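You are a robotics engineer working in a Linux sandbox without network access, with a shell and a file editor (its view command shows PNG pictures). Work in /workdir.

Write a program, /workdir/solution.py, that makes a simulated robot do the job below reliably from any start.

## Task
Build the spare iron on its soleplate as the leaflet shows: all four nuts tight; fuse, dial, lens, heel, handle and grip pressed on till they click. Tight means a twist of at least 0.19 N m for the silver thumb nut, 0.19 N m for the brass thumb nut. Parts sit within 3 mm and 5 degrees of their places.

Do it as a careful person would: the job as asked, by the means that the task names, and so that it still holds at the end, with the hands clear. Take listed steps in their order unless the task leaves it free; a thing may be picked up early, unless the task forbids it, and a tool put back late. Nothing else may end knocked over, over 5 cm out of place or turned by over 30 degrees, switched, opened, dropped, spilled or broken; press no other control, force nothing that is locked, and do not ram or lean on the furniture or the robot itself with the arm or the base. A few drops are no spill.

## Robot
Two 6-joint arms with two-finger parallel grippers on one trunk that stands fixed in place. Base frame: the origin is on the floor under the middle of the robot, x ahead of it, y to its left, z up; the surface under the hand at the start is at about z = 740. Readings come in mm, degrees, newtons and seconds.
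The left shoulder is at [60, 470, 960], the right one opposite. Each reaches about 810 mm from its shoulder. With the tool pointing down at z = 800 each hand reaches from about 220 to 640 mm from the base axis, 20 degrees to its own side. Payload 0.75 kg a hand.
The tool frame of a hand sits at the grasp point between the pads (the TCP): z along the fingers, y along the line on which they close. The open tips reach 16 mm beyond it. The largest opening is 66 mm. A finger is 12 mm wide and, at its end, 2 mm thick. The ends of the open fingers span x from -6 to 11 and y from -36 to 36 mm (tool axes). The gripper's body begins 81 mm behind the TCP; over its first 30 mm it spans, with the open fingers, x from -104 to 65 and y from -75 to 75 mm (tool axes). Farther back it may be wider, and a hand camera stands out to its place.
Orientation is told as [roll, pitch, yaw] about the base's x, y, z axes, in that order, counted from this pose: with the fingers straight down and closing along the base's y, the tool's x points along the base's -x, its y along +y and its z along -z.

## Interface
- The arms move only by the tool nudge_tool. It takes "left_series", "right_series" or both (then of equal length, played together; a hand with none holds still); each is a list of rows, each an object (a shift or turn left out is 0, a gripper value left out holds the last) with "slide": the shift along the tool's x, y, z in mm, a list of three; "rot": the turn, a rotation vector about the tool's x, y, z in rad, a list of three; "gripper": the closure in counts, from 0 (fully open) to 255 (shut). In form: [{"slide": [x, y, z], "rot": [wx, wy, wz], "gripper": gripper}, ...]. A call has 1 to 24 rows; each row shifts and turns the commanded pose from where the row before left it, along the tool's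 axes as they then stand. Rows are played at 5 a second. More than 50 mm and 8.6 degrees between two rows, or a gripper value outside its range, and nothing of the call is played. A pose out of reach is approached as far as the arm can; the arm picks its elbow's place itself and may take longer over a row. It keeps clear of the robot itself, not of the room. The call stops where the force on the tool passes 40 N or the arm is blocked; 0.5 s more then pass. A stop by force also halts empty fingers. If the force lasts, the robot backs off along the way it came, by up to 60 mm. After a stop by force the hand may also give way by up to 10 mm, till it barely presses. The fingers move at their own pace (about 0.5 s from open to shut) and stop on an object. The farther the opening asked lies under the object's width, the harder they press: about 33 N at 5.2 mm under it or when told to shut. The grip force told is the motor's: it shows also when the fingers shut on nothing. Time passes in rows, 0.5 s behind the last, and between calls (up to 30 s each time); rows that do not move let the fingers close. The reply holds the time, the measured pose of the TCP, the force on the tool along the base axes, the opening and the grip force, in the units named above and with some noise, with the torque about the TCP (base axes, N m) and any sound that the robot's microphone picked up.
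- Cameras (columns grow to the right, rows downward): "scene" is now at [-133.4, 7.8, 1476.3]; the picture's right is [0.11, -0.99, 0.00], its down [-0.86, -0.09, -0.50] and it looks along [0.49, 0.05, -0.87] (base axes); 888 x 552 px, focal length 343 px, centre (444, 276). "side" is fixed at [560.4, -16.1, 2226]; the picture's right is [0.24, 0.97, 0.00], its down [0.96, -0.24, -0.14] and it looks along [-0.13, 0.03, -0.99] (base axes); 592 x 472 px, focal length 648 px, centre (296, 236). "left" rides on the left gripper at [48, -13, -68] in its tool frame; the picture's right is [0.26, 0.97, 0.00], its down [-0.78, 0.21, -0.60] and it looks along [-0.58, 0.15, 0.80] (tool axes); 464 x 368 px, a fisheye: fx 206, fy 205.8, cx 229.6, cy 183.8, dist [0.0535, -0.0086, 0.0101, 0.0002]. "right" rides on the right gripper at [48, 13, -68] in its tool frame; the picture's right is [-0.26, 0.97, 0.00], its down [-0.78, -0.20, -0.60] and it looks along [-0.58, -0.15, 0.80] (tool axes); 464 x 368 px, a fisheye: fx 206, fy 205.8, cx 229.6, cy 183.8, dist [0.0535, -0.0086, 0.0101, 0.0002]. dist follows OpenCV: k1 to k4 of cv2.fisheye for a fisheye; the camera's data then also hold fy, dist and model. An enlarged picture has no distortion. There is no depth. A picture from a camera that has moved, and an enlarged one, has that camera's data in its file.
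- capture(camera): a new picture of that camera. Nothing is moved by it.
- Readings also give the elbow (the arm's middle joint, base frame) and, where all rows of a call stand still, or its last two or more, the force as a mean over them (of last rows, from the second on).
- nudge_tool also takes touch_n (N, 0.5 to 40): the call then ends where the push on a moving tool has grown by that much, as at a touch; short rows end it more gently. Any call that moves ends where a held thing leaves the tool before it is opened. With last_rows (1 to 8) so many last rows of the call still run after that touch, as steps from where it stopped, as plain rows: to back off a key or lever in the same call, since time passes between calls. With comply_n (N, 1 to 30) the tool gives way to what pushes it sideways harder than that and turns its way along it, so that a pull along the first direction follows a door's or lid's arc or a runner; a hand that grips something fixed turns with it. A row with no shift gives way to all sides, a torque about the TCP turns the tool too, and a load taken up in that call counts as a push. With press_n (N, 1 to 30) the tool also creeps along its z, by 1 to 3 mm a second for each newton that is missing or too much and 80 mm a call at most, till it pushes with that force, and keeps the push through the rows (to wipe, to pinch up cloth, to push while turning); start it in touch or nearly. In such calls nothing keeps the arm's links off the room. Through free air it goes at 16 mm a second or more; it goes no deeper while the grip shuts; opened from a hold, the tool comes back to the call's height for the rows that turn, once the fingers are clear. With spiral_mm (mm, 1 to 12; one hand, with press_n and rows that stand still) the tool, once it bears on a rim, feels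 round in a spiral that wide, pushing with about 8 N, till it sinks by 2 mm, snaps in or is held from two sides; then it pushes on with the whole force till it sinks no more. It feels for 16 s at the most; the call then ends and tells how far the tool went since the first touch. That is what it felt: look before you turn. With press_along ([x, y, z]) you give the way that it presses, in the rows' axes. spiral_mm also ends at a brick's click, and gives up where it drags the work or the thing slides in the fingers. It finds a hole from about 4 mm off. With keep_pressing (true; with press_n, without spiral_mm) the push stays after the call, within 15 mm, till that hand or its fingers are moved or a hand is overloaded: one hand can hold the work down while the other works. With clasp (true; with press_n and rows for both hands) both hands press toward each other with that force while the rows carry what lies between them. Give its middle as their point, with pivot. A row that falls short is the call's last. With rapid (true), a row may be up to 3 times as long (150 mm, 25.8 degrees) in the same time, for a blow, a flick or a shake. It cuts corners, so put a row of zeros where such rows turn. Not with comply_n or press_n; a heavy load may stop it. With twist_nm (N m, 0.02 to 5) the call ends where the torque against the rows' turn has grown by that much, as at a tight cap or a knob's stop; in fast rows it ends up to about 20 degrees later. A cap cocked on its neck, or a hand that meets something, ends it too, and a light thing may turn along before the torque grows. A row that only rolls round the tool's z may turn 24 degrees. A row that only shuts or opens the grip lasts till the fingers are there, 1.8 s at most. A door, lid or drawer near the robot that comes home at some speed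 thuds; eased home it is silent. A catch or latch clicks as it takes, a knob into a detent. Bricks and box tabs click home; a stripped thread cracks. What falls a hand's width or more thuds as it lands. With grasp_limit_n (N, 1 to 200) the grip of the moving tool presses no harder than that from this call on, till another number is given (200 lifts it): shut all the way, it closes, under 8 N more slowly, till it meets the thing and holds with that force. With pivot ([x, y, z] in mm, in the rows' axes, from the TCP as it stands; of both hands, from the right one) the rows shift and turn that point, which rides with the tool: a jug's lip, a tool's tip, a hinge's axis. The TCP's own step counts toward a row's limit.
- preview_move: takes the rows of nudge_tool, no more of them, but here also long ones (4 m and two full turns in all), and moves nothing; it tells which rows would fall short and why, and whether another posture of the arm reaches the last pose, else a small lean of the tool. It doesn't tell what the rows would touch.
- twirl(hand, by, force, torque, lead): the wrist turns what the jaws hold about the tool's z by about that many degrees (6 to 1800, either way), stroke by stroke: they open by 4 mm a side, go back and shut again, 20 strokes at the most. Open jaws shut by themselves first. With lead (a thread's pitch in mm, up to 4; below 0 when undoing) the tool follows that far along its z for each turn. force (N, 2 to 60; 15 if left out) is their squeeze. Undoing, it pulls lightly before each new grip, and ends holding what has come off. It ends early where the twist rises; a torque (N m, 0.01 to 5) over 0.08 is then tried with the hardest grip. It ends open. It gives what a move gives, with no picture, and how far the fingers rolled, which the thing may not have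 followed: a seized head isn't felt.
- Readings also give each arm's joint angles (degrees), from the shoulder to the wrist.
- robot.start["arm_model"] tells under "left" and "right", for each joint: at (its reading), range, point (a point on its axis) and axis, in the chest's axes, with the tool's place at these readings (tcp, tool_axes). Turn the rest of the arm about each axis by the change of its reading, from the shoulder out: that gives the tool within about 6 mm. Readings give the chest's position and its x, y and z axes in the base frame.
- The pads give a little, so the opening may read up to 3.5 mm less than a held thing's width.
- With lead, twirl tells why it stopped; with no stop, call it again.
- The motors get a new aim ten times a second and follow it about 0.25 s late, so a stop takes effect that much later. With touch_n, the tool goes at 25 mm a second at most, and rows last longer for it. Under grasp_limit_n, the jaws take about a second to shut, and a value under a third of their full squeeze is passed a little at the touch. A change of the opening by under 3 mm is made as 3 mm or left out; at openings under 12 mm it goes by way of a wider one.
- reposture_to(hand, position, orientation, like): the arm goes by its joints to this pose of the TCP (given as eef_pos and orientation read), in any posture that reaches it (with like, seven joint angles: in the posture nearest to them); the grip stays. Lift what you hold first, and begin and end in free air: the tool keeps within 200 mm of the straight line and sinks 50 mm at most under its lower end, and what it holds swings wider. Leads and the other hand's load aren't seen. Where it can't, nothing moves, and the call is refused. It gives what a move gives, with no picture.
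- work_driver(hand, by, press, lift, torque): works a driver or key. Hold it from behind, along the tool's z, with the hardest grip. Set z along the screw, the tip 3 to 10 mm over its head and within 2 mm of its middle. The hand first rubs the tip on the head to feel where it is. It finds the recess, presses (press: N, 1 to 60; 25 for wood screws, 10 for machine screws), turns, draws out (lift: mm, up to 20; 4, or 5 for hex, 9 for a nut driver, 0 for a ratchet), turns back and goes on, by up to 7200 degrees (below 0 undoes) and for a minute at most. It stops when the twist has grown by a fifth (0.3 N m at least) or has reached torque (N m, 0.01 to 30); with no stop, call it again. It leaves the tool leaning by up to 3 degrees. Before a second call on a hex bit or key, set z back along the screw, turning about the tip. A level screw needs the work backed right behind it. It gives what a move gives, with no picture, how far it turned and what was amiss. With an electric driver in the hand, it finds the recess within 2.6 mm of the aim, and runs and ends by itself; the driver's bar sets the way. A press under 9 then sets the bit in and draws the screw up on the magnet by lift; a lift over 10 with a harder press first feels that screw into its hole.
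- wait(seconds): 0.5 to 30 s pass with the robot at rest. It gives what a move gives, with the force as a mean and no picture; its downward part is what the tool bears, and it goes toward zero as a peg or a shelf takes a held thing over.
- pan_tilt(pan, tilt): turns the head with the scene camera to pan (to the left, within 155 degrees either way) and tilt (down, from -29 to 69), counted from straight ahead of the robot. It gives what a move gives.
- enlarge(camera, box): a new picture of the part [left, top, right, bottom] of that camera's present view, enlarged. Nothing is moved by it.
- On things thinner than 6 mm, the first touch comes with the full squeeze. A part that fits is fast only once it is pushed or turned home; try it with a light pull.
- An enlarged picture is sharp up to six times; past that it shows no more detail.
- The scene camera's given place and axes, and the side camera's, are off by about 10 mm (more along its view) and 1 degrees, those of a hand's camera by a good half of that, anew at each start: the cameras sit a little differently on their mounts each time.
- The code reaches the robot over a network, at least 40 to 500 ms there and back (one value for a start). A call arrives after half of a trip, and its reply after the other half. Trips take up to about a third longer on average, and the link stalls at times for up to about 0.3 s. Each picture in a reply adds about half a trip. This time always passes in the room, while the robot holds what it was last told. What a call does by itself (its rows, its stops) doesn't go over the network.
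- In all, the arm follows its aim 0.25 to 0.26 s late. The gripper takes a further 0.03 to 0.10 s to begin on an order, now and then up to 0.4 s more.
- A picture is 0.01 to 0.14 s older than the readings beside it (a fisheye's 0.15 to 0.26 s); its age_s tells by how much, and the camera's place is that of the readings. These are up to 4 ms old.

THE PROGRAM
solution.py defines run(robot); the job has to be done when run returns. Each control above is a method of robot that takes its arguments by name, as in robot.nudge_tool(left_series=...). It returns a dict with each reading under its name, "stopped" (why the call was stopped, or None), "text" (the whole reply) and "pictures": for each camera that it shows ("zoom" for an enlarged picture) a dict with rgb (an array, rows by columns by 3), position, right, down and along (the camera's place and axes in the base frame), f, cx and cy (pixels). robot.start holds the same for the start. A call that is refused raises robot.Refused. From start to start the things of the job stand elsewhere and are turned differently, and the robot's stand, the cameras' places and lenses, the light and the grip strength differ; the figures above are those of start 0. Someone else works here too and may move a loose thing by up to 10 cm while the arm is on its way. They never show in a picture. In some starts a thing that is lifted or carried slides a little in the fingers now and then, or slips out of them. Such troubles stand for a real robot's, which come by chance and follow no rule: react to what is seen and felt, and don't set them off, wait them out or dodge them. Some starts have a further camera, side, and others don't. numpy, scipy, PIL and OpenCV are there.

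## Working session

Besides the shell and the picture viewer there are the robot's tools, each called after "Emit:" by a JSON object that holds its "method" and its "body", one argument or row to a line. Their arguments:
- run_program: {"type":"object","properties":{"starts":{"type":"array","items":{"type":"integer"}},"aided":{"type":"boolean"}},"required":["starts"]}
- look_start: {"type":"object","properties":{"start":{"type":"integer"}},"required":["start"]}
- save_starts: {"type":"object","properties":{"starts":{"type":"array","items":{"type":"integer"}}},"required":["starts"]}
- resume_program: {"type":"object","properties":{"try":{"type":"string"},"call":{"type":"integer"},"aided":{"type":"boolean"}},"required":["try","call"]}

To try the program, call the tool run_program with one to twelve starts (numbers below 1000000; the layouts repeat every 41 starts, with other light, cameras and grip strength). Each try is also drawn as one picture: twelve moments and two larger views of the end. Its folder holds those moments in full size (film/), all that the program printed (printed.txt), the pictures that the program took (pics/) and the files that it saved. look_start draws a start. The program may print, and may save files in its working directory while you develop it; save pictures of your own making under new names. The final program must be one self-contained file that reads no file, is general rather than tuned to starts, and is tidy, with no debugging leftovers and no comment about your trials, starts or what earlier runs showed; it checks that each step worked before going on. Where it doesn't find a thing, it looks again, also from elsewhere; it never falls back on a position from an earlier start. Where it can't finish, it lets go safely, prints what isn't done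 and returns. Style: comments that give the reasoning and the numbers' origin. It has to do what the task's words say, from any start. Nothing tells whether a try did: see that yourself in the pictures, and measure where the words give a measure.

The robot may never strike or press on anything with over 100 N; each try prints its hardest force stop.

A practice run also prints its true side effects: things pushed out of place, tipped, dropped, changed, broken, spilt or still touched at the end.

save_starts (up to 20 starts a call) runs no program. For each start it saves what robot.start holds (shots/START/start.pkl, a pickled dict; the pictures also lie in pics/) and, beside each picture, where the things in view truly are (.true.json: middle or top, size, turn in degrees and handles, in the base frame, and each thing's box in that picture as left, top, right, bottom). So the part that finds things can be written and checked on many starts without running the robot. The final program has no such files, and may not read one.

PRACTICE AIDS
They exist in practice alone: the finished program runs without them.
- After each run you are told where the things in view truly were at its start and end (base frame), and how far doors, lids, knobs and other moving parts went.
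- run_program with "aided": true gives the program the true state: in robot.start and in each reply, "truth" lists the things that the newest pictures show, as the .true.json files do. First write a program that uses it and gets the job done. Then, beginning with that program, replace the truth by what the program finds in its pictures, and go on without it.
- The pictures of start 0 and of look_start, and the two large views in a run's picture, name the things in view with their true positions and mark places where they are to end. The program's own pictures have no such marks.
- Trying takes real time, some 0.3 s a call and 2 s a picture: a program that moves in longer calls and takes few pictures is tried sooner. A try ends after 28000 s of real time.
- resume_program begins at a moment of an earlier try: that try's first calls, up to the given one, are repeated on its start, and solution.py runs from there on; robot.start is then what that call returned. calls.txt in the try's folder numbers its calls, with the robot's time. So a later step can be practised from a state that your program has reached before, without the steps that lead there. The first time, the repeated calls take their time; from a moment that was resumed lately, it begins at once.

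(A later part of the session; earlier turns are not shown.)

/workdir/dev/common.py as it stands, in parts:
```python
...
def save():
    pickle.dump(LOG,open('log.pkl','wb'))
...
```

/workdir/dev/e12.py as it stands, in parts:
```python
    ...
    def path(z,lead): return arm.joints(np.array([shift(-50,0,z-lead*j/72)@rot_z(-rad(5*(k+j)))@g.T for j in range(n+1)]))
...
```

View /workdir/dev/ab5.png

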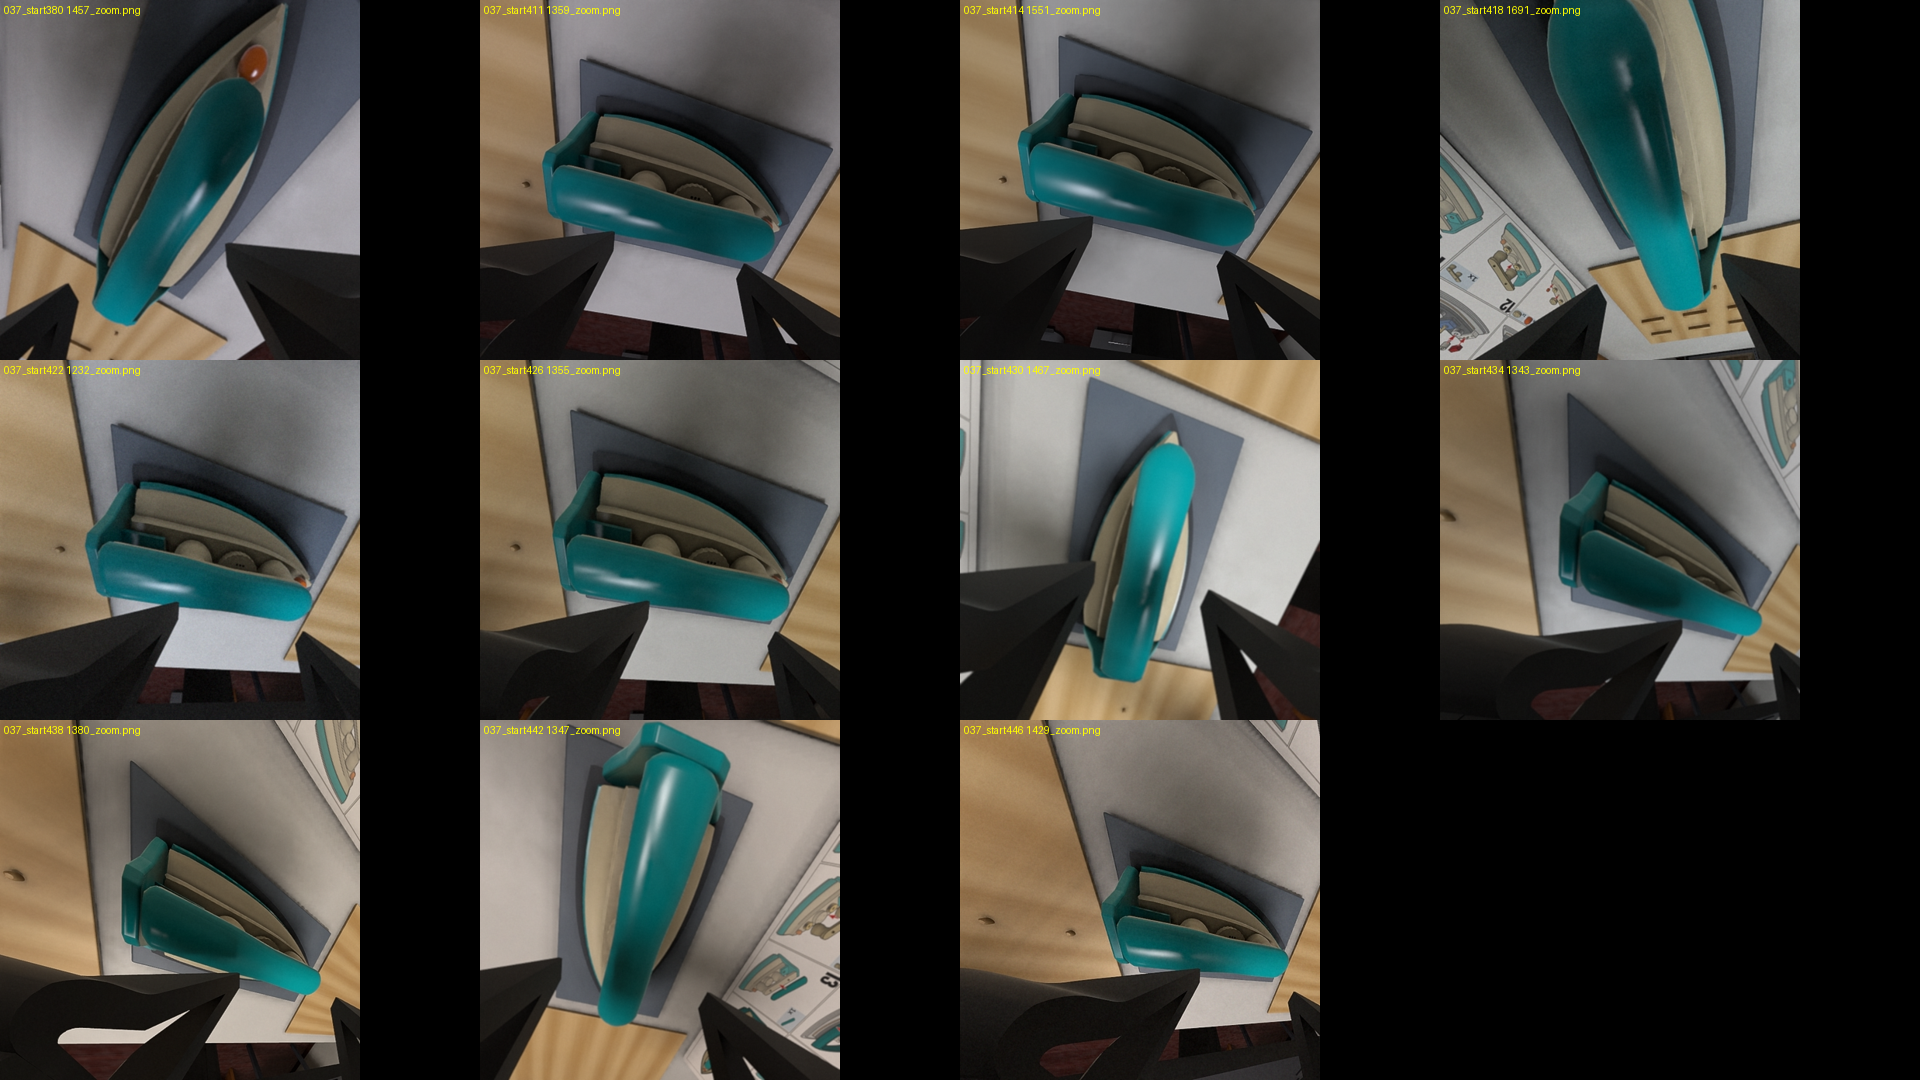

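View /workdir/dev/ab6.png

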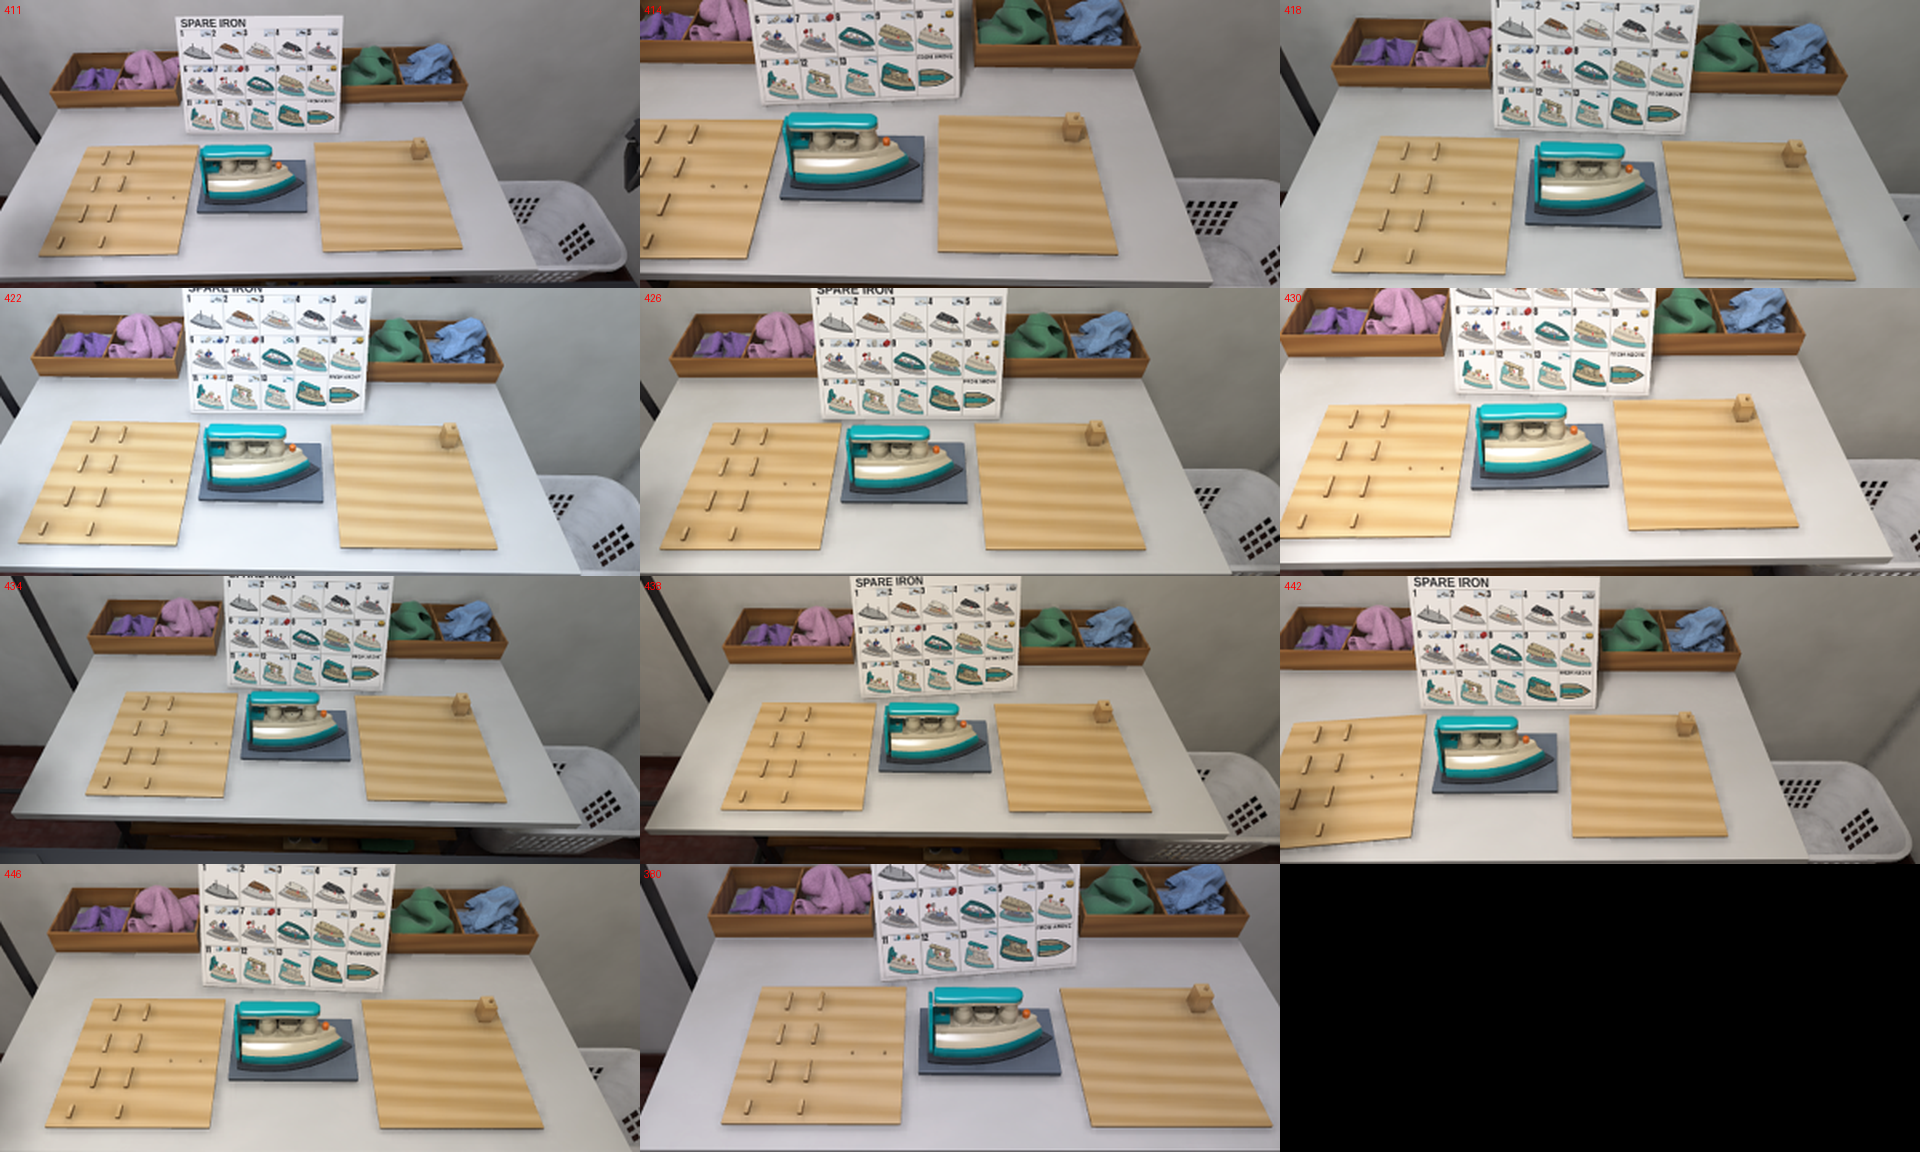

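```bash
cd /workdir; python3 - <<'E'
from PIL import Image, ImageDraw
import glob,os
def zs(s): return sorted(glob.glob(f'runs/037_start{s}/pics/*_zoom.png'),key=lambda p:int(os.path.basename(p).split('_')[0]))
def handz(s):
    return [p for p in zs(s) if Image.open(p).width==Image.open(p).height]
for s,out,sel in ((438,'dev/ab7.png',lambda z:z[-28:-10]),(418,'dev/ab8.png',lambda z:z[-30:])):
    z=sel(handz(s)); W=6; M=Image.new('RGB',(300*W,300*((len(z)+W-1)//W)))
    for i,p in enumerate(z):
        t=Image.open(p).convert('RGB').resize((300,300)); ImageDraw.Draw(t).text((4,4),os.path.basename(p),fill=(255,255,0)); M.paste(t,(300*(i%W),300*(i//W)))
    M.save(out)
E
```

```text
(no output)
```

View /workdir/dev/ab7.png

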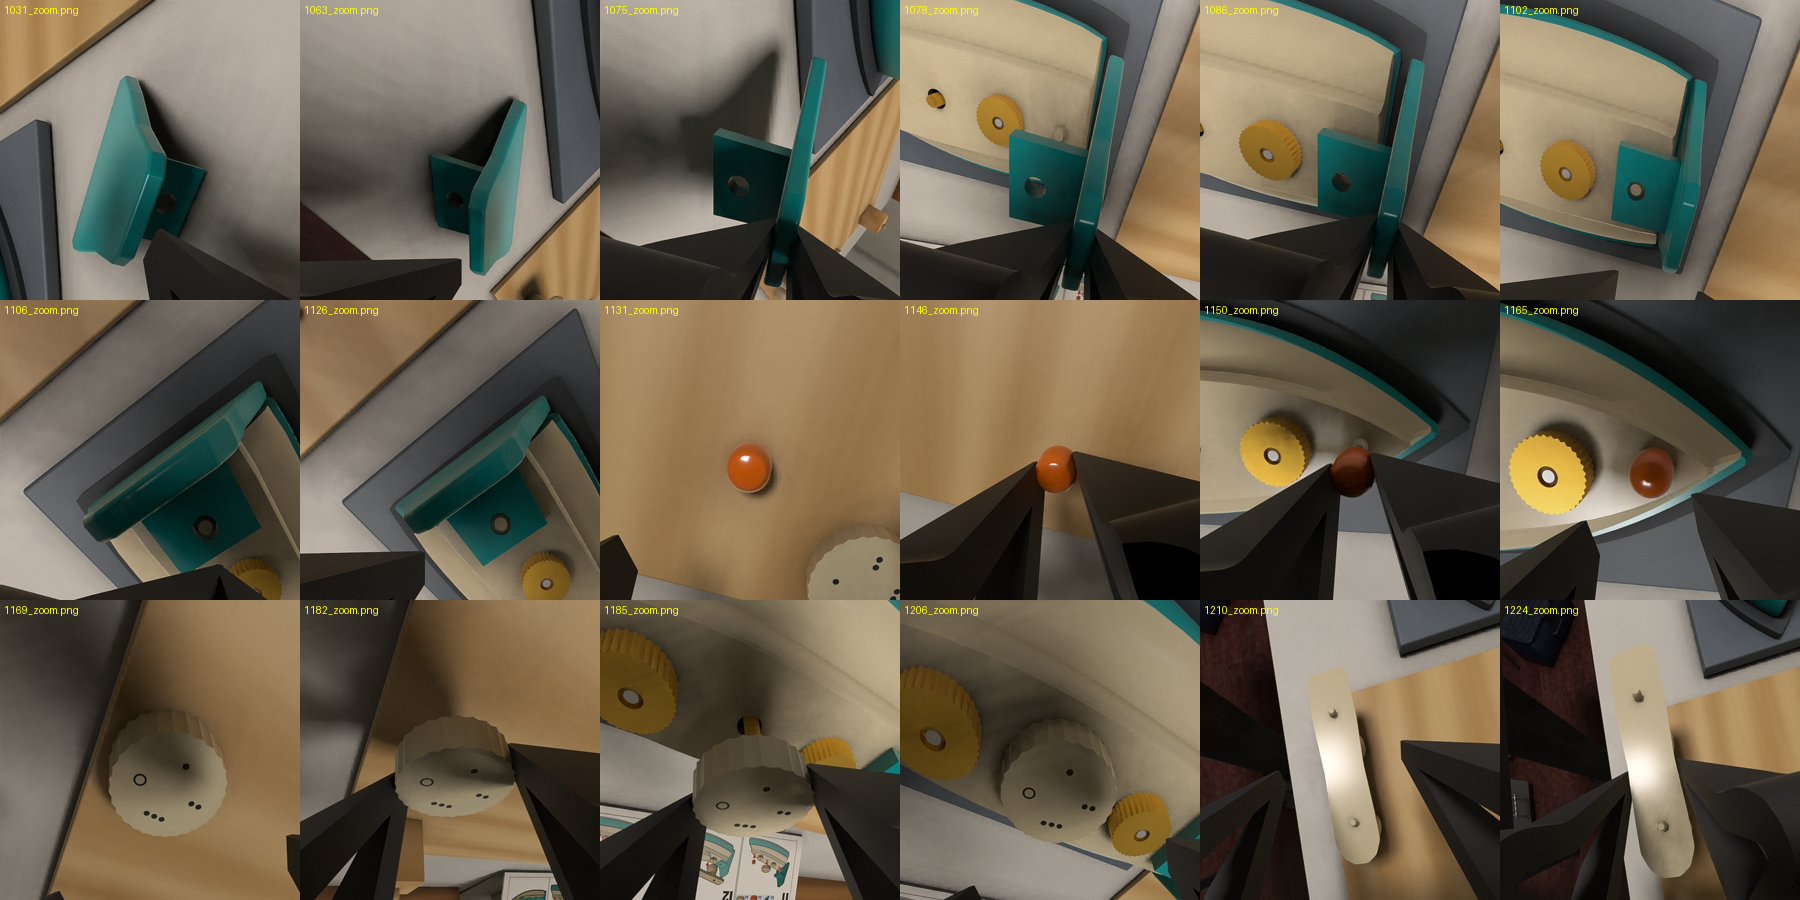

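View /workdir/dev/ab8.png

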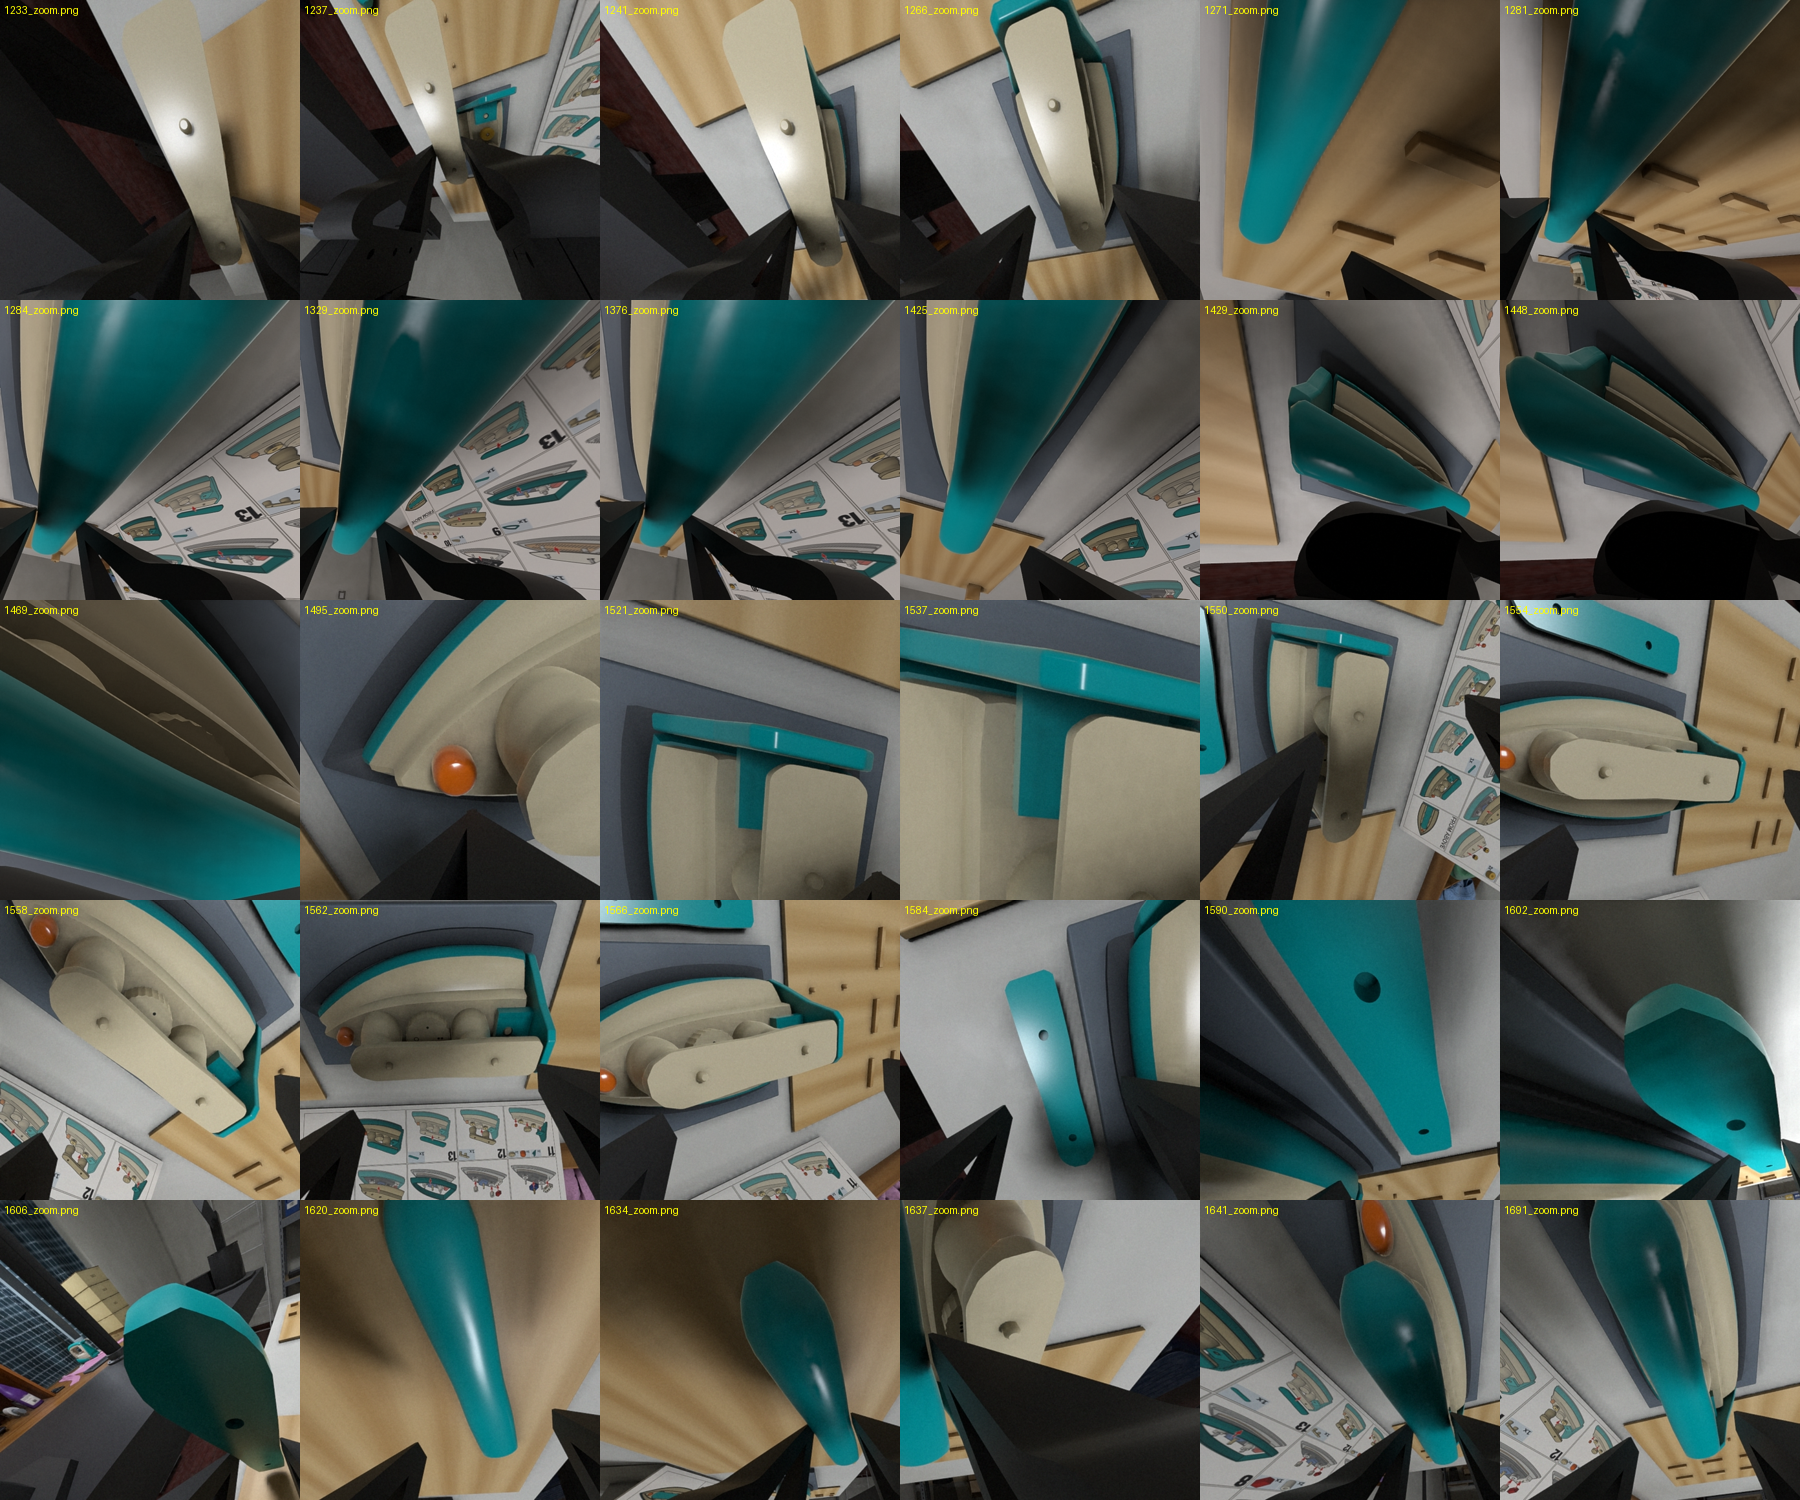

